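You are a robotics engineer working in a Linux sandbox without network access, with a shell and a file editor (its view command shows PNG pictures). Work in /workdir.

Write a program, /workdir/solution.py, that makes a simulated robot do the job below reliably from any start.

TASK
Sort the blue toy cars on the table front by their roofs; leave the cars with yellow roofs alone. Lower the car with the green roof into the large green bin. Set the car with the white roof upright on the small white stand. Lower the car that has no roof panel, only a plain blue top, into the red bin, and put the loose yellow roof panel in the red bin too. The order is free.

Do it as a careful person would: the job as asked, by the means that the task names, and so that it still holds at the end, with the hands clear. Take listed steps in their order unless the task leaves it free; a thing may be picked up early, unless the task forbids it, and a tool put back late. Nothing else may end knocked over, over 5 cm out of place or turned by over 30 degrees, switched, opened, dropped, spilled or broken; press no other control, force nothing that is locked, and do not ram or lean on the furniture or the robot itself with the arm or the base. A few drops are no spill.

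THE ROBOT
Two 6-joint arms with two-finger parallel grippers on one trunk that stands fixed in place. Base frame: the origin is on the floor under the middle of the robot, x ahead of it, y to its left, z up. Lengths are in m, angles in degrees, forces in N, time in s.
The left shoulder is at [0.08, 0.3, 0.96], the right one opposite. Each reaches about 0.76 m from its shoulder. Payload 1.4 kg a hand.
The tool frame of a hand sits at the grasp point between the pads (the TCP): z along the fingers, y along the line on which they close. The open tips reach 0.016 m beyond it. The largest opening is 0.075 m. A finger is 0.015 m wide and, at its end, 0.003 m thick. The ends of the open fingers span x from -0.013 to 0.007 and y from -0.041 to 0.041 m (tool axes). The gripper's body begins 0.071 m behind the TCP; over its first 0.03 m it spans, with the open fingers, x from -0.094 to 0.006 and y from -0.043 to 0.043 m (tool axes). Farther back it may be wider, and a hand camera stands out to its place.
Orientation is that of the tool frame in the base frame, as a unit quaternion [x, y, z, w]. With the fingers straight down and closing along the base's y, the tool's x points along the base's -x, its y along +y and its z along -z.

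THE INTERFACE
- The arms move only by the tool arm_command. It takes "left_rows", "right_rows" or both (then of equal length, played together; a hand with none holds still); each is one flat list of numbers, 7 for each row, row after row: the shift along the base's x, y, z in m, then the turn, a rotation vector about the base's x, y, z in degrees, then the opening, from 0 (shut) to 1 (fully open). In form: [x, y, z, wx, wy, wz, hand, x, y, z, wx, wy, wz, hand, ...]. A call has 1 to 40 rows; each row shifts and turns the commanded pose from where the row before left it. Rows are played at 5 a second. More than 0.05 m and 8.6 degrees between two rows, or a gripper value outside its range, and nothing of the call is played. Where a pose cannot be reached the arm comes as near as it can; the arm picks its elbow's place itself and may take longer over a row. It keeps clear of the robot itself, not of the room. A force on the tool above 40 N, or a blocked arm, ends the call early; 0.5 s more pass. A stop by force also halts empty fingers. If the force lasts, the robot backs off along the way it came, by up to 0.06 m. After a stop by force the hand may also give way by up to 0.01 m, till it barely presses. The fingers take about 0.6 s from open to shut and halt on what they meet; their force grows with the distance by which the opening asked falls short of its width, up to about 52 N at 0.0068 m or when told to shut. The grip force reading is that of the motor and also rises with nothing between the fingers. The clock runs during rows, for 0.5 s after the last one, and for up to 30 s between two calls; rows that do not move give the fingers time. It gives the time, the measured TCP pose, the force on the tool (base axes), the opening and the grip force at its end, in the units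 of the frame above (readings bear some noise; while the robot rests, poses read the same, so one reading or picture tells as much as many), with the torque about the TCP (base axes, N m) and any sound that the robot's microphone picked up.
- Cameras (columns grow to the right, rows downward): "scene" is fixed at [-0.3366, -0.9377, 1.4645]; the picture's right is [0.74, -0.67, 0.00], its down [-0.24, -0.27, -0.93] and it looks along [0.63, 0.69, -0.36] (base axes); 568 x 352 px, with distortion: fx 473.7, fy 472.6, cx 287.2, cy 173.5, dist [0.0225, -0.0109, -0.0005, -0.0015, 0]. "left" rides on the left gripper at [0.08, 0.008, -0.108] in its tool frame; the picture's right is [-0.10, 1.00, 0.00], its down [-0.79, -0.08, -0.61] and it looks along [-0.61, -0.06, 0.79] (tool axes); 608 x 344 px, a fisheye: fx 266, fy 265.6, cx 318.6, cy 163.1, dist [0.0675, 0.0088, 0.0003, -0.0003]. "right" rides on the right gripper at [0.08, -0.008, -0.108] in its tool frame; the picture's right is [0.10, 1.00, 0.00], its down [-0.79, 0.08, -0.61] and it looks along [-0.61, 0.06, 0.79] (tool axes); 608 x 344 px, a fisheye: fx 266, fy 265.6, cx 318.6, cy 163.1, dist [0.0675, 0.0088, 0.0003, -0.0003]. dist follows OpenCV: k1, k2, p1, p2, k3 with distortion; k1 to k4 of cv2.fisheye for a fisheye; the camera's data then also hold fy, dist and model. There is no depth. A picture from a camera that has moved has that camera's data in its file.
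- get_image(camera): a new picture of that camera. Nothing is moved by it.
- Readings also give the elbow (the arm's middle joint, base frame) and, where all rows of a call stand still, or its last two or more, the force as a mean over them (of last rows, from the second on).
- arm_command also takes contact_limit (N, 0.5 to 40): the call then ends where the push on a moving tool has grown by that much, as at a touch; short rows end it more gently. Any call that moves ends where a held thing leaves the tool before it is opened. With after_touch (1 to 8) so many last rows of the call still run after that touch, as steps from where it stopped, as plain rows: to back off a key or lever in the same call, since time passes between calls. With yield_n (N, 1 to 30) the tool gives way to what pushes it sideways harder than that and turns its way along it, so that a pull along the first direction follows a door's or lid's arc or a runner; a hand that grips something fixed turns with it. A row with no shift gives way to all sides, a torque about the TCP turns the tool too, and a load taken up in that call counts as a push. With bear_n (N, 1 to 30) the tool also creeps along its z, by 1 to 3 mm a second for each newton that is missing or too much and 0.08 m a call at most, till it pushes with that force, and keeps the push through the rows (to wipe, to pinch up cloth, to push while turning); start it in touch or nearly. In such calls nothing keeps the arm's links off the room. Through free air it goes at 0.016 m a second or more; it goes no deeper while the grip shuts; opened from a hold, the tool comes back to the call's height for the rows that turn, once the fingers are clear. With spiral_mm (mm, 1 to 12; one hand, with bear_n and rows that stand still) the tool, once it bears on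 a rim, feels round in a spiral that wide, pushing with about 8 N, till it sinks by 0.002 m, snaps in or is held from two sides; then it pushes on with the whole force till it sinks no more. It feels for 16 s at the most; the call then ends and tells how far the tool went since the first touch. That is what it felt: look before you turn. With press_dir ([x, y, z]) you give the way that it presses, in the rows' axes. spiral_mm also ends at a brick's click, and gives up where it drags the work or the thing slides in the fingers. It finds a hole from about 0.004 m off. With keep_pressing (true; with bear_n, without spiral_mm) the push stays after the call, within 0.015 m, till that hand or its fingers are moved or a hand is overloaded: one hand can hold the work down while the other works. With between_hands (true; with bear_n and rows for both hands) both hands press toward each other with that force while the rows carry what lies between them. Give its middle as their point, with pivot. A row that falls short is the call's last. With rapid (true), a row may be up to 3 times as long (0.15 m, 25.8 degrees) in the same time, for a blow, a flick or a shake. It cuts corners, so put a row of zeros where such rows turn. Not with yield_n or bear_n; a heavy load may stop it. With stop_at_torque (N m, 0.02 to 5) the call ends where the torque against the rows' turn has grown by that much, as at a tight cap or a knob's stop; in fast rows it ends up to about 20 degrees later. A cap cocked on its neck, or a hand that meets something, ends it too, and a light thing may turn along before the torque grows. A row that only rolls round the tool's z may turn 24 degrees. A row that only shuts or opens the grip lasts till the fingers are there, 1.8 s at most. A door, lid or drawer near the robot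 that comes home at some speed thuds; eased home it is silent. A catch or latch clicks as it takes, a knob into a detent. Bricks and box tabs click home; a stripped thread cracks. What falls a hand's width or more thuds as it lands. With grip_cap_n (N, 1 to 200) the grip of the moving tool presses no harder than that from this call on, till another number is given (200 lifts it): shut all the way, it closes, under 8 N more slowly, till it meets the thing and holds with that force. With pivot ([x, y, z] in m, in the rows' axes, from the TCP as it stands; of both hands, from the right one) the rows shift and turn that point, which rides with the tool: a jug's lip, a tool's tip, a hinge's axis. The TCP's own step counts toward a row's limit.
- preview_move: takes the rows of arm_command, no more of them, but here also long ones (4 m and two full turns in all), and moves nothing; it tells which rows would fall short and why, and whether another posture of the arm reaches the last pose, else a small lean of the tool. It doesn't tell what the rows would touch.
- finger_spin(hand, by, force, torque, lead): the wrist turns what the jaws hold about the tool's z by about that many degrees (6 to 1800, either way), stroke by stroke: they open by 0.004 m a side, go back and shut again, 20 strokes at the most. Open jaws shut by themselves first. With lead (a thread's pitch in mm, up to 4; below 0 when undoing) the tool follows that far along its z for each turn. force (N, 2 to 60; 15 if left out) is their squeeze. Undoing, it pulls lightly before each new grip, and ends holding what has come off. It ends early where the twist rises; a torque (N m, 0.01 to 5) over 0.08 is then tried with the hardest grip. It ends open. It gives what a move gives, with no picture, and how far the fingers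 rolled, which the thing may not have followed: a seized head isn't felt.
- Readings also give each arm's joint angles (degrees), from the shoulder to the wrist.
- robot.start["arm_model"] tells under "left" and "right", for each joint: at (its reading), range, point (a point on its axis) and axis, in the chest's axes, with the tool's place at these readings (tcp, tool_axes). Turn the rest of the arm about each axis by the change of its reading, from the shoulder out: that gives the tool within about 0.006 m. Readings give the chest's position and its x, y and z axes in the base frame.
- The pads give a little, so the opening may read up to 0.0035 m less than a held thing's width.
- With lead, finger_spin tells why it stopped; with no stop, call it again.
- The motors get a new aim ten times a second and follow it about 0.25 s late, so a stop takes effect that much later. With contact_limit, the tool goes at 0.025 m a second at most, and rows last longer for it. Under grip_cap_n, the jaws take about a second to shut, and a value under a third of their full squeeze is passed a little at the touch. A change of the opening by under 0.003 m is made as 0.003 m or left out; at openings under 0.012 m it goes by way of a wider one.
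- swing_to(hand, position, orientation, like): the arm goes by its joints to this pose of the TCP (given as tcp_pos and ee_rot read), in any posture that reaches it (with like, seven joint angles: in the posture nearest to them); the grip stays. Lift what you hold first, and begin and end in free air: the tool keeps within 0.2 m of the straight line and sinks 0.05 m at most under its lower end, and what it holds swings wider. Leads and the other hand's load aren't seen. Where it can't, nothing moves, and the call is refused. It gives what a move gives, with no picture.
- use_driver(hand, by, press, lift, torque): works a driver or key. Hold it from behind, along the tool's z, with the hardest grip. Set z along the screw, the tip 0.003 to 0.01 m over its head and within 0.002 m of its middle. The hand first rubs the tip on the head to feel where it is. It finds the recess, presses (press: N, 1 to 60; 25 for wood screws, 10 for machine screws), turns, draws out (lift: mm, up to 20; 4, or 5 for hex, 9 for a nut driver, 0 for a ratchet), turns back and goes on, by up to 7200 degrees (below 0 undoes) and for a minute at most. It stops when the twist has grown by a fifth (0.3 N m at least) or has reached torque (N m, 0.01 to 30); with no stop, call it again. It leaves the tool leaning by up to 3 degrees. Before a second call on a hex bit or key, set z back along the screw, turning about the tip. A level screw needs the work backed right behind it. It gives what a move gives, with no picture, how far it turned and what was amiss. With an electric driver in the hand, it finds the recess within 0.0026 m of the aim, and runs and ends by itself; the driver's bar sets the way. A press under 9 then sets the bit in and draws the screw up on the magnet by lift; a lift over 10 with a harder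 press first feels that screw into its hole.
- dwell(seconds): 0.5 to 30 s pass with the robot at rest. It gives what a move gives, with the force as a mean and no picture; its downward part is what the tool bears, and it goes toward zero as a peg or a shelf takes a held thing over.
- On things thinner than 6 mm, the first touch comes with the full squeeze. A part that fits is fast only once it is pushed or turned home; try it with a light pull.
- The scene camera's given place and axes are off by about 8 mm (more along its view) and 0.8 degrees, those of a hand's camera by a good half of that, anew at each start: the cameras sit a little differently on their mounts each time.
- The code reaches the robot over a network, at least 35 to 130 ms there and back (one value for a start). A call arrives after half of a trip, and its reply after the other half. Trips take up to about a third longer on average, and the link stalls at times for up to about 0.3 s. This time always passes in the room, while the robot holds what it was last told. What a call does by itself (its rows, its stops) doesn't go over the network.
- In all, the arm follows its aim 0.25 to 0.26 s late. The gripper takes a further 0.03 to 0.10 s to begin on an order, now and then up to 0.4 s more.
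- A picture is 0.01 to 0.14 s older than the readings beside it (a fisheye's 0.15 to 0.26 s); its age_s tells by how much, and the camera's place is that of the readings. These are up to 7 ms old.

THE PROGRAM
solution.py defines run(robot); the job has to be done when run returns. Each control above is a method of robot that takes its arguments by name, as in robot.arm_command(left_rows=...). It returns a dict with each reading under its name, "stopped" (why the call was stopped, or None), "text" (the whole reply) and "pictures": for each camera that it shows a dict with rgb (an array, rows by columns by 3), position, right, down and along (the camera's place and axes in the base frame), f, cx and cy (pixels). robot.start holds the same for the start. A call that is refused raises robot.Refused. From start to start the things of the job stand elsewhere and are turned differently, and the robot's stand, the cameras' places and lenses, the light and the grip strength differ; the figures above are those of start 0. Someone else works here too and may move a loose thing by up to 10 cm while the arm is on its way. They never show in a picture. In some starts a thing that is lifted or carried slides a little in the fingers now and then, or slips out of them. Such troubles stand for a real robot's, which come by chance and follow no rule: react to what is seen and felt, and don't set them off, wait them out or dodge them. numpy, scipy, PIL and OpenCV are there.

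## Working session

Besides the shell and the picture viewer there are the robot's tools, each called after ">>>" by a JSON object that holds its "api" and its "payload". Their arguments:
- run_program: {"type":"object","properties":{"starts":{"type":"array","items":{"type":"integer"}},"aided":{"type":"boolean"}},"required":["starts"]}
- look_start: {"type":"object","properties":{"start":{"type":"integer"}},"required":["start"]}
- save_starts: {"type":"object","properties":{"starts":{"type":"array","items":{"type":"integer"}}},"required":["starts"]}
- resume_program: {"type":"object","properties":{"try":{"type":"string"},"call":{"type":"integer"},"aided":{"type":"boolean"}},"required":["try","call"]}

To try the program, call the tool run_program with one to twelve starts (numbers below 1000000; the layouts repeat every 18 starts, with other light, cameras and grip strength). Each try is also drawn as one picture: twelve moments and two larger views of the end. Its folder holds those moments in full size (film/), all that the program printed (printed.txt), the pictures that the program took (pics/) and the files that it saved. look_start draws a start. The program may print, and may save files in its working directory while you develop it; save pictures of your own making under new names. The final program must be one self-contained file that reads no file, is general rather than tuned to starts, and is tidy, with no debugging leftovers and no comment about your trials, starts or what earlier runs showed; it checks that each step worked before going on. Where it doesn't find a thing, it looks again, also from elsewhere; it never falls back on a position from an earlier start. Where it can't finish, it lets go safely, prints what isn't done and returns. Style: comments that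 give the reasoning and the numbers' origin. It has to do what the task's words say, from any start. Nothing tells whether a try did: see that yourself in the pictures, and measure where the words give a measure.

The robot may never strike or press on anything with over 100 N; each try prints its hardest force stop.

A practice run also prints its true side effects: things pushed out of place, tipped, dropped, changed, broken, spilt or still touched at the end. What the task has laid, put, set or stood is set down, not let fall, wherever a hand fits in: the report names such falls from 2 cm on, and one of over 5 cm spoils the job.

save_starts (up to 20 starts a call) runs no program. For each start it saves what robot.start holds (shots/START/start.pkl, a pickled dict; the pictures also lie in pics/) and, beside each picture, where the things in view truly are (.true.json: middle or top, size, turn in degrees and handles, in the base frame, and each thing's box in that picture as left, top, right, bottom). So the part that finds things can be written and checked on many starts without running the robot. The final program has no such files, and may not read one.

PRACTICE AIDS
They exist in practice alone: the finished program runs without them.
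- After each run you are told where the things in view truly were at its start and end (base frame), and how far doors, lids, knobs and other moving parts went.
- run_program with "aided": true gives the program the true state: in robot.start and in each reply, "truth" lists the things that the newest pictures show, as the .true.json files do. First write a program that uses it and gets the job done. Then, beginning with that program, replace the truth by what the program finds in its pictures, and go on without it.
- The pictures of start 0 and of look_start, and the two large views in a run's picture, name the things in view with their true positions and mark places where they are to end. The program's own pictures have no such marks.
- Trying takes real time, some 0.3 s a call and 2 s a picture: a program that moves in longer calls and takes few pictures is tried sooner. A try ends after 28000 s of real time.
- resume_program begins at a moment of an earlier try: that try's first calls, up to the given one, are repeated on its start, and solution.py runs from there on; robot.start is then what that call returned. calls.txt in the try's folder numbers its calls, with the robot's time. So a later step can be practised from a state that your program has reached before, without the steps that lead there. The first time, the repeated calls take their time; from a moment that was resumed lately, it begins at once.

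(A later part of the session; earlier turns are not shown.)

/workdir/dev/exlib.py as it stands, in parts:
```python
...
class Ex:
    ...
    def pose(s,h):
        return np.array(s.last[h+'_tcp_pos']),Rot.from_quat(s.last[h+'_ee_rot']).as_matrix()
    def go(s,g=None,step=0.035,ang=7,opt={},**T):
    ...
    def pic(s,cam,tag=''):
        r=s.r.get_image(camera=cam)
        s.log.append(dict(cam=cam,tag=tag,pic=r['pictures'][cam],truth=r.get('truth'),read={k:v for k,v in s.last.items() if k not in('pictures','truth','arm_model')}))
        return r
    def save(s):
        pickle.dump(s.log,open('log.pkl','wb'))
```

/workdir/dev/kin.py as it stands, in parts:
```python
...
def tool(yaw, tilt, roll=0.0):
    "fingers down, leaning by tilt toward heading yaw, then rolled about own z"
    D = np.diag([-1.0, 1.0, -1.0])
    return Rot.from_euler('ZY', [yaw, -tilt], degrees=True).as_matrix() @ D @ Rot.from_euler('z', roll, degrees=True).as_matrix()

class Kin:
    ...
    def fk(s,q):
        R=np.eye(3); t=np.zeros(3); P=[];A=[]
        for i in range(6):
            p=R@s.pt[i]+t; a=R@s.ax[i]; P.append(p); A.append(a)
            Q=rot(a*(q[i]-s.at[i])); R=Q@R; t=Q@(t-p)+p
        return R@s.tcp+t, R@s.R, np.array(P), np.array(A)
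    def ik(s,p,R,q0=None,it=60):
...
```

View /workdir/v/a.png

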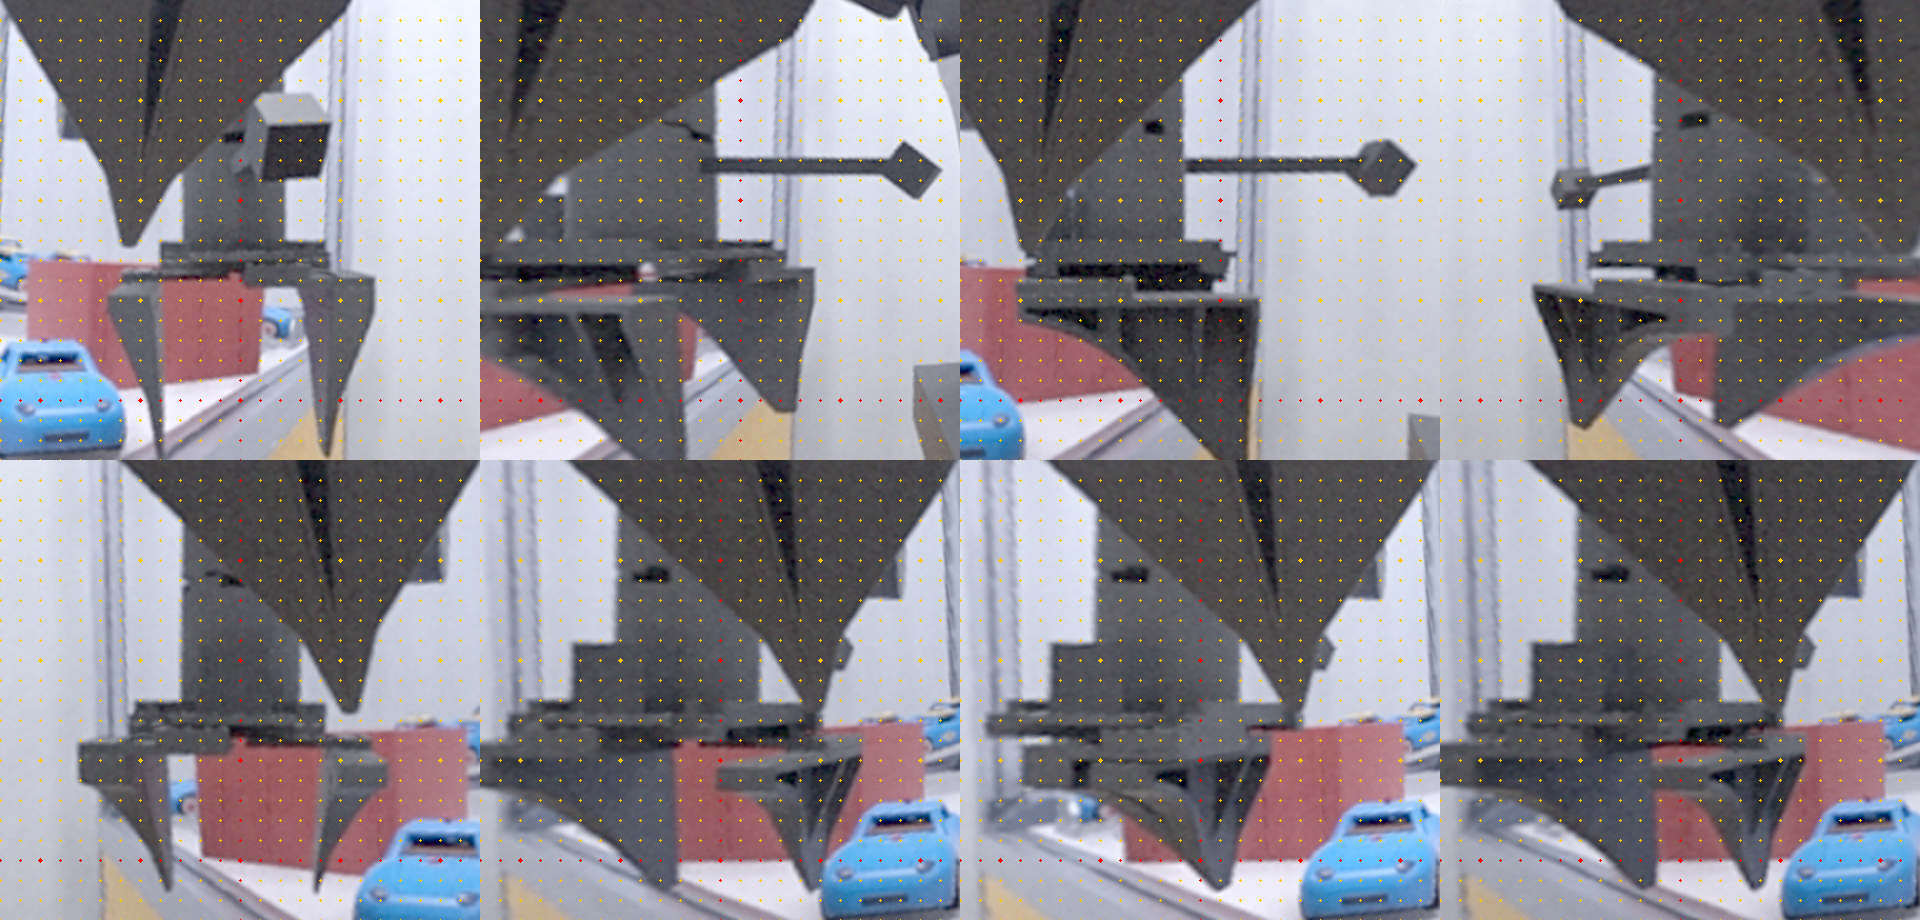

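```bash
cd /workdir; cat > dev/exlib2.py <<'E'
OFF={'right':[0.5,-1.2,1.6,-1.6,1.6,-0.1],'left':[-0.3,1.8,-2.8,4.1,1.4,3.2]}
class Ex2(Ex):
    def __init__(s,robot):
        super().__init__(robot)
        st=pickle.loads(bytes.fromhex(MODEL))
        s.K={h:Kin(st[h],np.array([0,0,0.96])) for h in s.cmd}
    def q(s,h): return np.radians(np.array(s.last[h+'_joint angles'])[[0,1,3,4,5,6]])
    def true(s,h): return s.K[h].fk(s.q(h)+np.radians(OFF[h]))[:2]
    def to(s,h,p,R,fix=0,**k):
        K=s.K[h]; q,ep,er=K.ik(np.array(p,float),R,s.q(h))
        if ep>1e-3: print('UNREACH',ep,er)
        p1,R1=K.fk(q-np.radians(OFF[h]))[:2]
        s.go(**{h:(p1,R1)},**k)
        for _ in range(fix):
            pm,Rm=s.pose(h)
            if np.linalg.norm(pm-p1)<0.001: break
            s.go(**{h:(s.cmd[h][0]+p1-pm,R1@Rm.T@s.cmd[h][1])})
        print('   true',s.true(h)[0],'want',np.array(p),'grip',s.last[h+'_gripper_force'])
    def car(s,h,near,tag=''):
        T=s.pic(h,tag)['truth']; c=min([t for t in T if t['name']=='toy car'],key=lambda t:np.linalg.norm(np.array(t['centre'])-near))
        print('   CAR',tag,c['centre'],c['yaw'],c['tilt'],c['foot_top_z']); return c
E
python3 -c "
import pickle
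print('MODEL=%r'%pickle.dumps(pickle.load(open('/workdir/shots/3/start.pkl','rb'))['arm_model']).hex())" > dev/model3.py
cat > dev/e4.py <<'E'
def run(robot):
    e=Ex2(robot); A=np.array
    e.go(**{h:(e.cmd[h][0]*[1,1,0]+[0,0,1.03],tool(0,12)) for h in e.cmd})
    def trial(h,p,R,lift=0.06,tag=''):
        p=A(p)
        e.to(h,p+[0,0,0.05],R,g=1); e.to(h,p+[0,0,0.012],R,fix=1); e.to(h,p,R,fix=2,step=0.005)
        e.car(h,p,tag+' open')
        e.go(**{h:e.cmd[h]},g=0); e.go(**{h:e.cmd[h]}); e.car(h,p,'shut')
        e.to(h,p+[0,0,lift],R); e.car(h,p,'lifted')
        r=robot.dwell(seconds=2); print(r[h+'_wrist_force'],r[h+'_gripper_width']); e.car(h,p,'dwelt'); e.pic('scene')
        e.to(h,p+[0,0,0.01],R,fix=1)
        c=e.cmd[h]; e.go(**{h:(c[0]-[0,0,0.03],c[1])},step=0.003,opt=dict(contact_limit=5)); print('   true',e.true(h)[0]); e.car(h,p,'down')
        e.cmd[h]=e.pose(h)
        e.go(**{h:e.cmd[h]},g=1); e.go(**{h:e.cmd[h]}); e.car(h,p,'released')
        e.to(h,p+[0,0,0.06],R)
    e.to('right',[0.40,-0.43,1.0],tool(0,25))
    trial('right',[0.488,-0.42,0.911],tool(0,25),tag='lat25')
    trial('right',[0.482,-0.42,0.910],tool(0,58),tag='lat58')
    e.to('right',[0.35,-0.43,1.03],tool(0,30))
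    u=A([np.cos(np.radians(-133.3)),np.sin(np.radians(-133.3)),0]); v=A([-u[1],u[0],0]); c=A([0.4695,0.1615,0])
    e.to('left',[0.38,0.2,1.0],tool(-43,40))
    trial('left',c-0.015*u-0.008*v+[0,0,0.913],tool(-43.3,55),tag='side55')
    e.save()
E
cat dev/kin.py dev/exlib.py dev/model3.py dev/exlib2.py dev/e4.py > solution.py
```

```text
(no output)
```

>>> {"api": "run_program", "payload": {"starts": [3], "aided": true}}

```text
start 3: the program ran to its end; ended at 71 s after 72 calls; force stops 0; side effects: none; picture: runs/007_start3/film.png
truly, at the start (base frame, m): toy car middle [0.475, -0.095, 0.885], turned -90.0 degrees; good parts bin middle [0.505, -0.25, 0.912], turned -90.0 degrees; toy car middle [0.475, -0.42, 0.885], turned -90.0 degrees; car stand top [0.687, 0.042, 0.888], turned -35.0 degrees; toy car middle [0.47, 0.161, 0.885], turned -43.0 degrees; reject bin middle [0.512, 0.415, 0.912], turned -150.0 degrees; car roof middle [0.488, 0.06, 0.853], turned -90.0 degrees; front right wheel middle [0.41, 0.151, 0.867], turned to 0.3 degrees (shut 0.0, open 360.0); rear right wheel middle [0.478, 0.223, 0.867], turned to 0.3 degrees (shut 0.0, open 360.0); front left wheel middle [0.426, -0.457, 0.867], turned to 0.0 degrees (shut 0.0, open 360.0); car roof middle [0.492, -0.42, 0.911], turned -90.0 degrees; front left wheel middle [0.463, 0.1, 0.867], turned to 0.3 degrees (shut 0.0, open 360.0); rear left wheel middle [0.532, 0.173, 0.867], turned to 0.3 degrees (shut 0.0, open 360.0); rear left wheel middle [0.526, -0.457, 0.867], turned to 0.0 degrees (shut 0.0, open 360.0); front left wheel middle [0.473, 0.575, 0.878], turned to 0.1 degrees (shut 0.0, open 360.0); car roof middle [0.532, 0.611, 0.933], turned -90.0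 degrees
truly, at the end (base frame, m): toy car middle [0.475, -0.095, 0.885], turned -90.0 degrees; good parts bin middle [0.505, -0.25, 0.912], turned -90.0 degrees; toy car middle [0.485, -0.42, 0.885], turned -90.0 degrees; car stand top [0.687, 0.042, 0.888], turned -35.0 degrees; toy car middle [0.482, 0.169, 0.885], turned -42.0 degrees; reject bin middle [0.512, 0.415, 0.912], turned -150.0 degrees; car roof middle [0.488, 0.06, 0.853], turned -90.0 degrees; roof screw middle [0.498, 0.187, 0.912], turned -42.0 degrees; bonnet screw middle [0.459, 0.144, 0.893], turned -42.0 degrees; front right wheel middle [0.421, 0.157, 0.867], turned to 82.3 degrees (shut 0.0, open 360.0); rear right wheel middle [0.488, 0.231, 0.867], turned to -65.1 degrees (shut 0.0, open 360.0); front left wheel middle [0.476, 0.108, 0.867], turned to 98.4 degrees (shut 0.0, open 360.0); rear left wheel middle [0.543, 0.182, 0.867], turned to -112.4 degrees (shut 0.0, open 360.0); bonnet screw middle [0.452, -0.42, 0.893], turned -90.0 degrees; front left wheel middle [0.436, -0.457, 0.867], turned to -25.8 degrees (shut 0.0, open 360.0); car roof middle [0.502, -0.42, 0.911], turned -90.0 degrees
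truly, parts that move: front right wheel turns from 0 (shut) to 360 (open) degrees: 0.3 at the start, 0.3 to 82.3 on the way, 82.3 at the end; rear right wheel turns from 0 (shut) to 360 (open) degrees: 0.3 at the start, -65.1 to 0.3 on the way, -65.1 at the end; front left wheel turns from 0 (shut) to 360 (open) degrees: 0 at the start, 0 to 0 on the way, 0 at the end; front left wheel turns from 0 (shut) to 360 (open) degrees: 0.3 at the start, -0.2 to 0.4 on the way, -0.2 at the end; rear left wheel turns from 0 (shut) to 360 (open) degrees: 0.3 at the start, 0.3 to 0.3 on the way, 0.3 at the end; rear left wheel turns from 0 (shut) to 360 (open) degrees: 0 at the start, 0 to 0 on the way, 0 at the end; front left wheel turns from 0 (shut) to 360 (open) degrees: 0.1 at the start, 0.1 to 0.1 on the way, 0.1 at the end; rear left wheel turns from 0 (shut) to 360 (open) degrees: 0 at the start, -112.4 to 0.4 on the way, -112.4 at the end
1  3.7666] [ 0.7529 -0.6267 -0.1621] F [0.7, -0.6, 1.8] w 0.075 None []
   true [0.4746 0.1767 0.9253] want [0.474  0.1779 0.925 ] grip 0.0
left t 54.4 p [0.4738 0.1722 0.9251] err [ 1.491  -1.8635  5.3823] [ 0.4193 -0.4133 -0.1129] F [0.0, 0.8, 2.9] w 0.075 None []
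left t 55.4 p [0.475  0.1748 0.9237] err [ 4.182  -1.1269  9.3645] [ 0.6155 -1.5765  0.0545] F [-2.0, -0.3, 2.6] w 0.075 None []
left t 56.4 p [0.4751 0.1743 0.9234] err [ 6.973  -0.8904 13.0468] [ 0.7672 -2.7191  0.0714] F [-2.8, 1.2, 3.5] w 0.075 None []
   true [0.4773 0.1782 0.9165] want [0.474  0.1779 0.913 ] grip 0.1
   CAR side55 open [0.47, 0.161, 0.885] -43.0 0 [0.857, 0.912]
left t 58.4 p [0.4852 0.1731 0.9352] err [17.073  -2.0904 24.8468] [ 0.3025 -6.0381 -0.2141] F [1.4, 0.4, 5.9] w 0.0447 None []
left t 59.4 p [0.4852 0.1731 0.9352] err [17.073  -2.0904 24.8468] [ 0.3025 -6.0381 -0.2141] F [0.9, 0.0, 4.6] w 0.0447 None []
   CAR shut [0.477, 0.161, 0.891] -44.0 7 [0.854, 0.928]
left t 60.7 p [0.4666 0.1753 0.9583] err [ -6.6167   1.3664 -20.202 ] [1.2479 2.968  0.0814] F [0.0, 1.2, -3.6] w 0.0447 None []
   true [0.4672 0.1797 0.9533] want [0.474  0.1779 0.973 ] grip 52.3
   CAR lifted [0.452, 0.164, 0.914] -44.0 13 [0.867, 0.962]
[1.6, 0.5, -3.8] 0.0447
   CAR dwelt [0.452, 0.164, 0.915] -44.0 13 [0.867, 0.962]
left t 64.7 p [0.4757 0.1744 0.9381] err [3.2521 0.3559 8.6349] [ 0.8659 -1.3963  0.3367] F [-0.9, 1.7, 3.5] w 0.0447 None []
left t 65.7 p [0.4785 0.1764 0.9369] err [ 9.3043  2.7118 16.0699] [ 1.4767 -3.3554  0.9276] F [-5.5, 1.2, 5.5] w 0.0447 None []
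   true [0.4802 0.1803 0.9301] want [0.474  0.1779 0.923 ] grip 51.9
left t 67.8 p [0.4898 0.1815 0.9357] err [20.6043  7.8118 44.8699] [ 1.3473 -6.7847  1.9389] F [-0.5, 1.3, -0.2] w 0.0447 stopped in row 8 (left hand): the force on the tool changed by as much as was asked; the commanded pose now lies on the row's line, as far along as the tool got []
   true [0.4924 0.1854 0.9281]
   CAR down [0.483, 0.17, 0.89] -42.0 6 [0.855, 0.925]
left t 69.1 p [0.489  0.1818 0.9349] err [-0.8  0.3 -0.8] [ 0.0239  0.3331 -0.0062] F [-0.5, 0.4, 0.6] w 0.0746 None []
left t 70.1 p [0.489  0.1818 0.9349] err [-0.8  0.3 -0.8] [ 0.0239  0.3331 -0.0062] F [-1.2, 0.8, 0.2] w 0.0746 None []
   CAR released [0.482, 0.169, 0.885] -42.0 0 [0.857, 0.912]
left t 71.4 p [0.4713 0.1736 0.9696] err [-1.9164 -0.3336 -8.9018] [0.0496 1.3589 0.151 ] F [0.6, 0.8, -0.9] w 0.0746 None []
   true [0.4723 0.1778 0.9645] want [0.474  0.1779 0.973 ] grip 0.0
```

```bash
cd /workdir; R=$(ls -d runs/* | tail -1); sed -E 's/\] \[[^]]*\] F/] F/; s/ +/ /g; s/ \[\]$//' $R/printed.txt | cut -c1-170
```

```text
left t 1.2 p [0.308 0.2995 1.0303] err [ 0.4 -0.5 0.3] F [3.7, -0.6, 2.5] w 0.075 None
right t 1.2 p [ 0.2371 -0.4612 1.0298] err [-0.7 0.4 -0.2] F [4.2, -1.6, 3.3] w 0.075 None
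right t 3.0 p [ 0.3979 -0.4291 1.0006] err [-2.9973 -0.3943 0.4102] F [2.4, -0.9, 1.3] w 0.075 None
 true [ 0.3973 -0.4302 1.0005] want [ 0.4 -0.43 1. ] grip 0.0
right t 4.4 p [ 0.4834 -0.4168 0.9597] err [-4.7944 2.3807 0.2617] F [-6.3, 0.9, -1.1] w 0.075 None
 true [ 0.483 -0.4177 0.9613] want [ 0.488 -0.42 0.961] grip 0.0
right t 5.6 p [ 0.4875 -0.4182 0.9287] err [-0.916 1.0499 7.3349] F [-0.1, 1.3, 0.9] w 0.075 None
right t 6.6 p [ 0.488 -0.4185 0.9185] err [-1.332 1.7998 4.4699] F [-0.9, -0.9, -0.1] w 0.075 None
 true [ 0.4876 -0.4192 0.9201] want [ 0.488 -0.42 0.923] grip 0.0
right t 7.5 p [ 0.487 -0.4181 0.911 ] err [-1.4707 1.167 1.6872] F [1.1, -0.7, 1.7] w 0.075 None
right t 8.5 p [ 0.4895 -0.419 0.9101] err [-0.4414 1.4339 2.4744] F [0.8, -0.9, 0.6] w 0.075 None
right t 9.5 p [ 0.489 -0.4192 0.9099] err [0.0878 1.5009 3.0615] F [-1.7, -0.3, 0.7] w 0.075 None
 true [ 0.4882 -0.4202 0.9116] want [ 0.488 -0.42 0.911] grip 0.2
 CAR lat25 open [0.475, -0.42, 0.885] -90.0 0 [0.857, 0.912]
right t 11.3 p [ 0.4917 -0.4204 0.9133] err [2.7878 0.3009 6.4615] F [-5.9, 1.7, 0.7] w 0.0559 None
right t 12.3 p [ 0.4917 -0.4204 0.9133] err [2.7878 0.3009 6.4615] F [-4.4, 0.7, 0.5] w 0.0559 None
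 CAR shut [0.478, -0.421, 0.885] -90.0 0 [0.857, 0.912]
right t 13.6 p [ 0.4827 -0.4167 0.9565] err [ -5.4291 2.4606 -12.9358] F [-0.9, -0.8, -3.2] w 0.0559 None
 true [ 0.4822 -0.4179 0.9576] want [ 0.488 -0.42 0.971] grip 51.5
 CAR lifted [0.467, -0.417, 0.927] -90.0 3 [0.895, 0.96]
[0.4, 0.0, -3.4] 0.0559
 CAR dwelt [0.467, -0.417, 0.928] -90.0 3 [0.895, 0.96]
right t 17.7 p [ 0.485 -0.4185 0.9191] err [-3.4255 0.7529 -0.2571] F [4.2, -1.8, -0.3] w 0.0559 None
right t 18.7 p [ 0.4883 -0.4188 0.9175] err [-3.551 1.2057 -2.1142] F [3.4, -1.7, 0.4] w 0.0559 None
 true [ 0.4878 -0.4193 0.9192] want [ 0.488 -0.42 0.921] grip 51.9
right t 20.2 p [ 0.4915 -0.42 0.9139] err [-0.351 0.0057 24.2858] F [-1.2, 0.8, -1.0] w 0.0559 stopped in row 5 (right hand): the force on the tool changed by as much as 
 true [ 0.4914 -0.4206 0.9157]
 CAR down [0.478, -0.42, 0.885] -90.0 0 [0.857, 0.912]
right t 21.5 p [ 0.4916 -0.4196 0.9135] err [ 0.1 0.4 -0.4] F [0.7, 0.5, -0.3] w 0.0748 None
right t 22.5 p [ 0.4916 -0.4196 0.9135] err [ 0.1 0.4 -0.4] F [1.4, 0.0, 0.8] w 0.0748 None
 CAR released [0.478, -0.419, 0.885] -90.0 0 [0.857, 0.912]
right t 23.8 p [ 0.4873 -0.4173 0.9619] err [-0.8291 1.8606 -7.5358] F [-0.6, -0.2, -1.3] w 0.0748 None
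 true [ 0.4872 -0.4183 0.9634] want [ 0.488 -0.42 0.971] grip 0.1
right t 25.6 p [ 0.4858 -0.42 0.9564] err [ 1.683 0.0616 -2.0902] F [3.8, -1.0, 0.4] w 0.0748 None
 true [ 0.4837 -0.4203 0.9583] want [ 0.482 -0.42 0.96 ] grip 0.0
right t 26.8 p [ 0.4841 -0.4195 0.9261] err [-0.2206 0.6434 6.1339] F [0.9, 0.6, 3.2] w 0.0748 None
right t 27.8 p [ 0.4844 -0.4201 0.9193] err [-0.1412 0.6867 5.4678] F [0.1, 0.3, 1.1] w 0.0748 None
 true [ 0.4818 -0.4201 0.9213] want [ 0.482 -0.42 0.922] grip 0.1
right t 29.0 p [ 0.4848 -0.4203 0.9126] err [ 0.4296 -0.1363 4.8353] F [0.7, 1.5, 2.1] w 0.0748 None
right t 29.9 p [ 0.485 -0.4204 0.9075] err [ 1.0591 -0.3725 4.5706] F [0.9, 0.6, 2.9] w 0.0748 None
 true [ 0.4828 -0.4206 0.9097] want [ 0.482 -0.42 0.91 ] grip 0.0
 CAR lat58 open [0.478, -0.419, 0.885] -90.0 0 [0.857, 0.912]
right t 31.8 p [ 0.4863 -0.4207 0.9084] err [ 2.3591 -0.6725 5.4706] F [-1.1, 0.9, 0.2] w 0.0557 None
right t 32.7 p [ 0.4863 -0.4207 0.9084] err [ 2.3591 -0.6725 5.4706] F [-0.4, 0.7, 0.9] w 0.0557 None
 CAR shut [0.478, -0.42, 0.885] -90.0 0 [0.857, 0.912]
right t 34.0 p [ 0.4761 -0.4169 0.9511] err [ -7.9589 3.1375 -17.4958] F [-1.9, 1.1, -5.6] w 0.0557 None
 true [ 0.4738 -0.417 0.9521] want [ 0.482 -0.42 0.97 ] grip 51.6
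 CAR lifted [0.466, -0.416, 0.927] -90.0 4 [0.894, 0.96]
[0.3, 1.1, -3.3] 0.0557
 CAR dwelt [0.466, -0.416, 0.927] -90.0 4 [0.894, 0.96]
right t 38.2 p [ 0.479 -0.4178 0.9127] err [-5.3296 2.347 -5.2336] F [0.3, 0.5, 0.1] w 0.0557 None
right t 39.2 p [ 0.4823 -0.4197 0.914 ] err [-7.3592 2.794 -9.1671] F [-0.8, 0.4, 0.1] w 0.0557 None
 true [ 0.48 -0.4196 0.9158] want [ 0.482 -0.42 0.92 ] grip 52.1
right t 41.7 p [ 0.4921 -0.4216 0.9098] err [ 2.4408 0.894 16.6329] F [0.4, 0.5, -0.1] w 0.0557 stopped in row 10 (right hand): the force on the tool changed by as much a
 true [ 0.4899 -0.4211 0.9127]
 CAR down [0.485, -0.42, 0.886] -90.0 2 [0.857, 0.915]
right t 43.0 p [ 0.4915 -0.4221 0.9088] err [-0.6 -0.5 -1. ] F [1.0, -1.1, -0.9] w 0.0748 None
right t 44.0 p [ 0.4915 -0.4221 0.9088] err [-0.6 -0.5 -1. ] F [0.4, -0.4, -0.4] w 0.0748 None
 CAR released [0.485, -0.42, 0.885] -90.0 0 [0.857, 0.912]
right t 45.3 p [ 0.4816 -0.4205 0.9626] err [-2.4589 -0.4625 -5.9957] F [-0.1, 0.8, -2.6] w 0.0748 None
 true [ 0.4796 -0.4207 0.9644] want [ 0.482 -0.42 0.97 ] grip 0.1
right t 47.1 p [ 0.3498 -0.4274 1.026 ] err [-1.3186 1.0149 -5.3181] F [2.1, 0.2, -0.8] w 0.0748 None
 true [ 0.3486 -0.4289 1.0245] want [ 0.35 -0.43 1.03] grip 0.1
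left t 49.7 p [0.3851 0.1986 1.0035] err [2.0456 2.9421 2.5685] F [1.0, 0.6, 2.1] w 0.075 None
 true [0.3817 0.2029 1.0024] want [0.38 0.2 1. ] grip 0.0
left t 51.0 p [0.4729 0.1735 0.9731] err [-0.1556 -0.457 4.4455] F [-1.4, -0.7, 0.4] w 0.075 None
 true [0.4741 0.1775 0.9677] want [0.474 0.1779 0.963 ] grip 0.0
left t 52.2 p [0.4728 0.1729 0.9352] err [ 0.324 -1.14 3.7833] F [-1.8, -0.2, 2.5] w 0.075 None
left t 53.2 p [0.4727 0.1728 0.9314] err [ 0.5481 -2.3801 3.7666] F [0.7, -0.6, 1.8] w 0.075 None
 true [0.4746 0.1767 0.9253] want [0.474 0.1779 0.925 ] grip 0.0
left t 54.4 p [0.4738 0.1722 0.9251] err [ 1.491 -1.8635 5.3823] F [0.0, 0.8, 2.9] w 0.075 None
left t 55.4 p [0.475 0.1748 0.9237] err [ 4.182 -1.1269 9.3645] F [-2.0, -0.3, 2.6] w 0.075 None
left t 56.4 p [0.4751 0.1743 0.9234] err [ 6.973 -0.8904 13.0468] F [-2.8, 1.2, 3.5] w 0.075 None
 true [0.4773 0.1782 0.9165] want [0.474 0.1779 0.913 ] grip 0.1
 CAR side55 open [0.47, 0.161, 0.885] -43.0 0 [0.857, 0.912]
left t 58.4 p [0.4852 0.1731 0.9352] err [17.073 -2.0904 24.8468] F [1.4, 0.4, 5.9] w 0.0447 None
left t 59.4 p [0.4852 0.1731 0.9352] err [17.073 -2.0904 24.8468] F [0.9, 0.0, 4.6] w 0.0447 None
 CAR shut [0.477, 0.161, 0.891] -44.0 7 [0.854, 0.928]
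left t 60.7 p [0.4666 0.1753 0.9583] err [ -6.6167 1.3664 -20.202 ] F [0.0, 1.2, -3.6] w 0.0447 None
 true [0.4672 0.1797 0.9533] want [0.474 0.1779 0.973 ] grip 52.3
 CAR lifted [0.452, 0.164, 0.914] -44.0 13 [0.867, 0.962]
[1.6, 0.5, -3.8] 0.0447
 CAR dwelt [0.452, 0.164, 0.915] -44.0 13 [0.867, 0.962]
left t 64.7 p [0.4757 0.1744 0.9381] err [3.2521 0.3559 8.6349] F [-0.9, 1.7, 3.5] w 0.0447 None
left t 65.7 p [0.4785 0.1764 0.9369] err [ 9.3043 2.7118 16.0699] F [-5.5, 1.2, 5.5] w 0.0447 None
 true [0.4802 0.1803 0.9301] want [0.474 0.1779 0.923 ] grip 51.9
left t 67.8 p [0.4898 0.1815 0.9357] err [20.6043 7.8118 44.8699] F [-0.5, 1.3, -0.2] w 0.0447 stopped in row 8 (left hand): the force on the tool changed by as much as w
 true [0.4924 0.1854 0.9281]
 CAR down [0.483, 0.17, 0.89] -42.0 6 [0.855, 0.925]
left t 69.1 p [0.489 0.1818 0.9349] err [-0.8 0.3 -0.8] F [-0.5, 0.4, 0.6] w 0.0746 None
left t 70.1 p [0.489 0.1818 0.9349] err [-0.8 0.3 -0.8] F [-1.2, 0.8, 0.2] w 0.0746 None
 CAR released [0.482, 0.169, 0.885] -42.0 0 [0.857, 0.912]
left t 71.4 p [0.4713 0.1736 0.9696] err [-1.9164 -0.3336 -8.9018] F [0.6, 0.8, -0.9] w 0.0746 None
 true [0.4723 0.1778 0.9645] want [0.474 0.1779 0.973 ] grip 0.0
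```

```bash
cd /workdir; cat > dev/logm.py <<'E'
import sys,pickle,cv2,numpy as np
L=pickle.load(open(sys.argv[1],'rb')); cols=int(sys.argv[2]); sc=float(sys.argv[3]); ims=[]
for i in map(int,sys.argv[4:]):
    a=L[i]['pic']['rgb'][...,::-1]; c=np.zeros((352,608,3),np.uint8); c[:a.shape[0],:a.shape[1]]=a
    c=cv2.resize(c,None,fx=sc,fy=sc,interpolation=cv2.INTER_CUBIC if sc>1 else cv2.INTER_AREA); cv2.putText(c,'%d %s'%(i,L[i]['tag']),(5,18),0,0.55,(0,0,255),2); ims.append(c)
while len(ims)%cols: ims.append(ims[0]*0)
cv2.imwrite('v/a.png',np.vstack([np.hstack(ims[i:i+cols]) for i in range(0,len(ims),cols)]))
E
python3 dev/logm.py runs/007_start3/log.pkl 3 1 0 2 4 7 9 11 14 16 18
```

```text
(no output)
```

View /workdir/v/a.png

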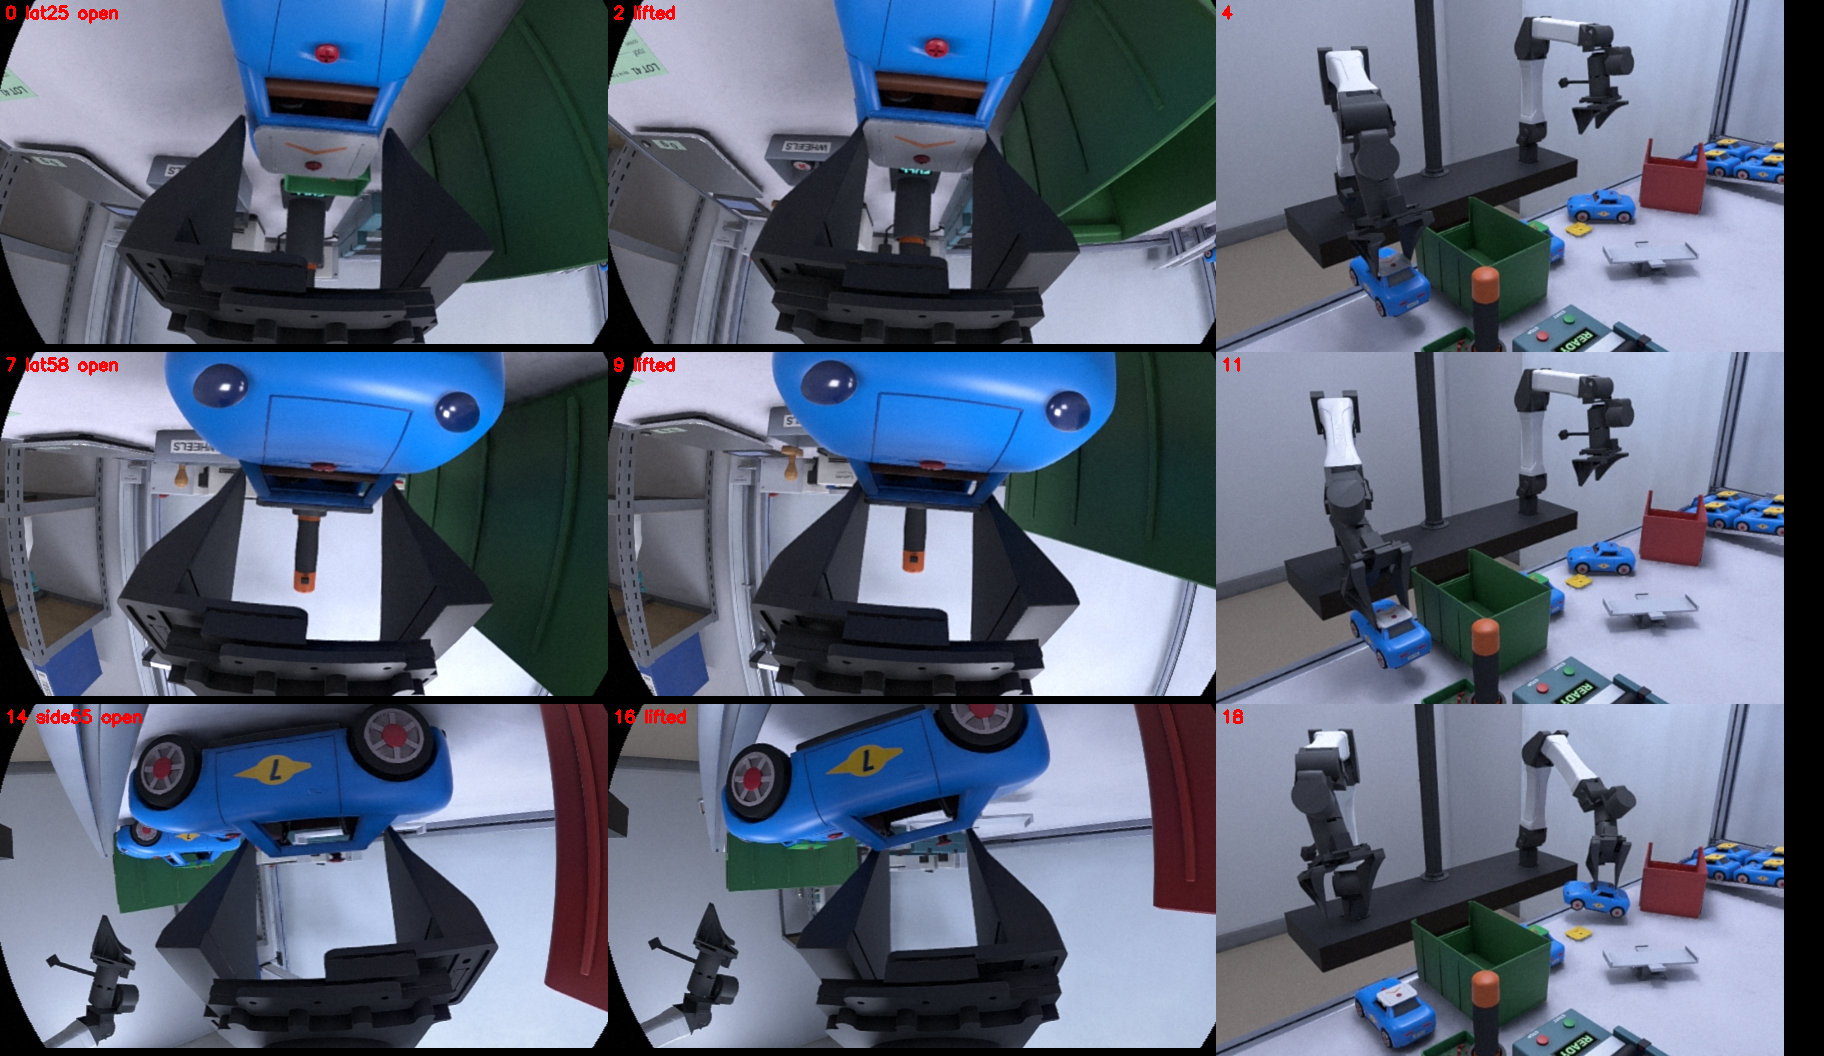

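```bash
cd /workdir; cat > dev/t2.py <<'E'
import pickle,numpy as np,sys
sys.path.insert(0,'dev')
from kin import *
d=pickle.load(open('shots/0/start.pkl','rb'))
K={h:Kin(d['arm_model'][h],np.array([0,0,0.96])) for h in ['left','right']}
def mint(h,p,yaw,roll=0):
    az=np.arctan2(p[1]-K[h].pt[0][1],p[0]-0.06)*(1 if h=='right' else -1)
    for t in range(20,91,2):
        q,e,r=K[h].ik(p,tool(yaw,t,roll),np.r_[az,np.radians([55,45,20,90,0])])
        if e<3e-4 and q[2]>np.radians(22): return t
    return None
u=np.array([np.cos(np.radians(55)),np.sin(np.radians(55)),0]); v=np.array([-u[1],u[0],0])
for dx,dy in [(-.05,0),(0,-.05),(0,0),(0,.05),(.05,.05),(.1,0)]:
    c=np.array([0.687+dx,0.042+dy,0.94])
    print((dx,dy),'right lateral, TCP back by 0,.02,.04,.06:',[mint('right',c-u*b,55) for b in (0,.02,.04,.06)],' left side, back 0,.01,.02,.03:',[mint('left',c+v*b+u*0.017,-35) for b in (0,.01,.02,.03)],'left crosswise',[mint('left',c+v*b,-35) for b in (0,.02,.04,.06)])
E
python3 dev/t2.py
```

```text
(-0.05, 0) right lateral, TCP back by 0,.02,.04,.06: [56, 52, 48, 44]  left side, back 0,.01,.02,.03: [46, 44, 42, 40] left crosswise [44, 40, 36, 32]
(0, -0.05) right lateral, TCP back by 0,.02,.04,.06: [66, 60, 56, 52]  left side, back 0,.01,.02,.03: [62, 58, 56, 54] left crosswise [60, 56, 50, 46]
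(0, 0) right lateral, TCP back by 0,.02,.04,.06: [70, 66, 60, 56]  left side, back 0,.01,.02,.03: [58, 54, 52, 50] left crosswise [56, 52, 46, 42]
(0, 0.05) right lateral, TCP back by 0,.02,.04,.06: [78, 72, 66, 60]  left side, back 0,.01,.02,.03: [54, 52, 50, 48] left crosswise [52, 48, 44, 40]
(0.05, 0.05) right lateral, TCP back by 0,.02,.04,.06: [None, None, 86, 76]  left side, back 0,.01,.02,.03: [68, 64, 62, 60] left crosswise [66, 60, 56, 50]
(0.1, 0) right lateral, TCP back by 0,.02,.04,.06: [None, None, None, None]  left side, back 0,.01,.02,.03: [None, None, 84, 80] left crosswise [None, 80, 72, 66]
```

```bash
cd /workdir; python3 -c "
import pickle,cv2,numpy as np
G=pickle.load(open('runs/006_start3/log.pkl','rb'))
L=pickle.load(open('runs/005_start3/log.pkl','rb'))
med=np.median([l['pic']['rgb'] for l in L[:49] if l['cam']=='left'],axis=0)
ims=[]
for a in [med,G[7]['pic']['rgb']]:
    a=(255*np.clip(a[110:344,140:520,::-1]/150.,0,1)**0.7).astype(np.uint8); a=cv2.resize(a,None,fx=4,fy=4,interpolation=cv2.INTER_CUBIC)
    for x in range(140,520,10):
        for y in range(110,344,10):
            cv2.circle(a,(int((x-140+.5)*4),int((y-110+.5)*4)),2 if x%50==0 and y%50==0 else 0,(0,0,255),-1)
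    for x in range(150,520,50): cv2.putText(a,str(x),((x-140)*4-15,14),0,0.5,(0,0,255),1)
    for y in range(150,344,50): cv2.putText(a,str(y),(0,(y-110)*4+5),0,0.5,(0,0,255),1)
    ims.append(a)
cv2.imwrite('v/a.png',np.vstack([ims[0],ims[1][:700]]))
"
```

```text
(no output)
```

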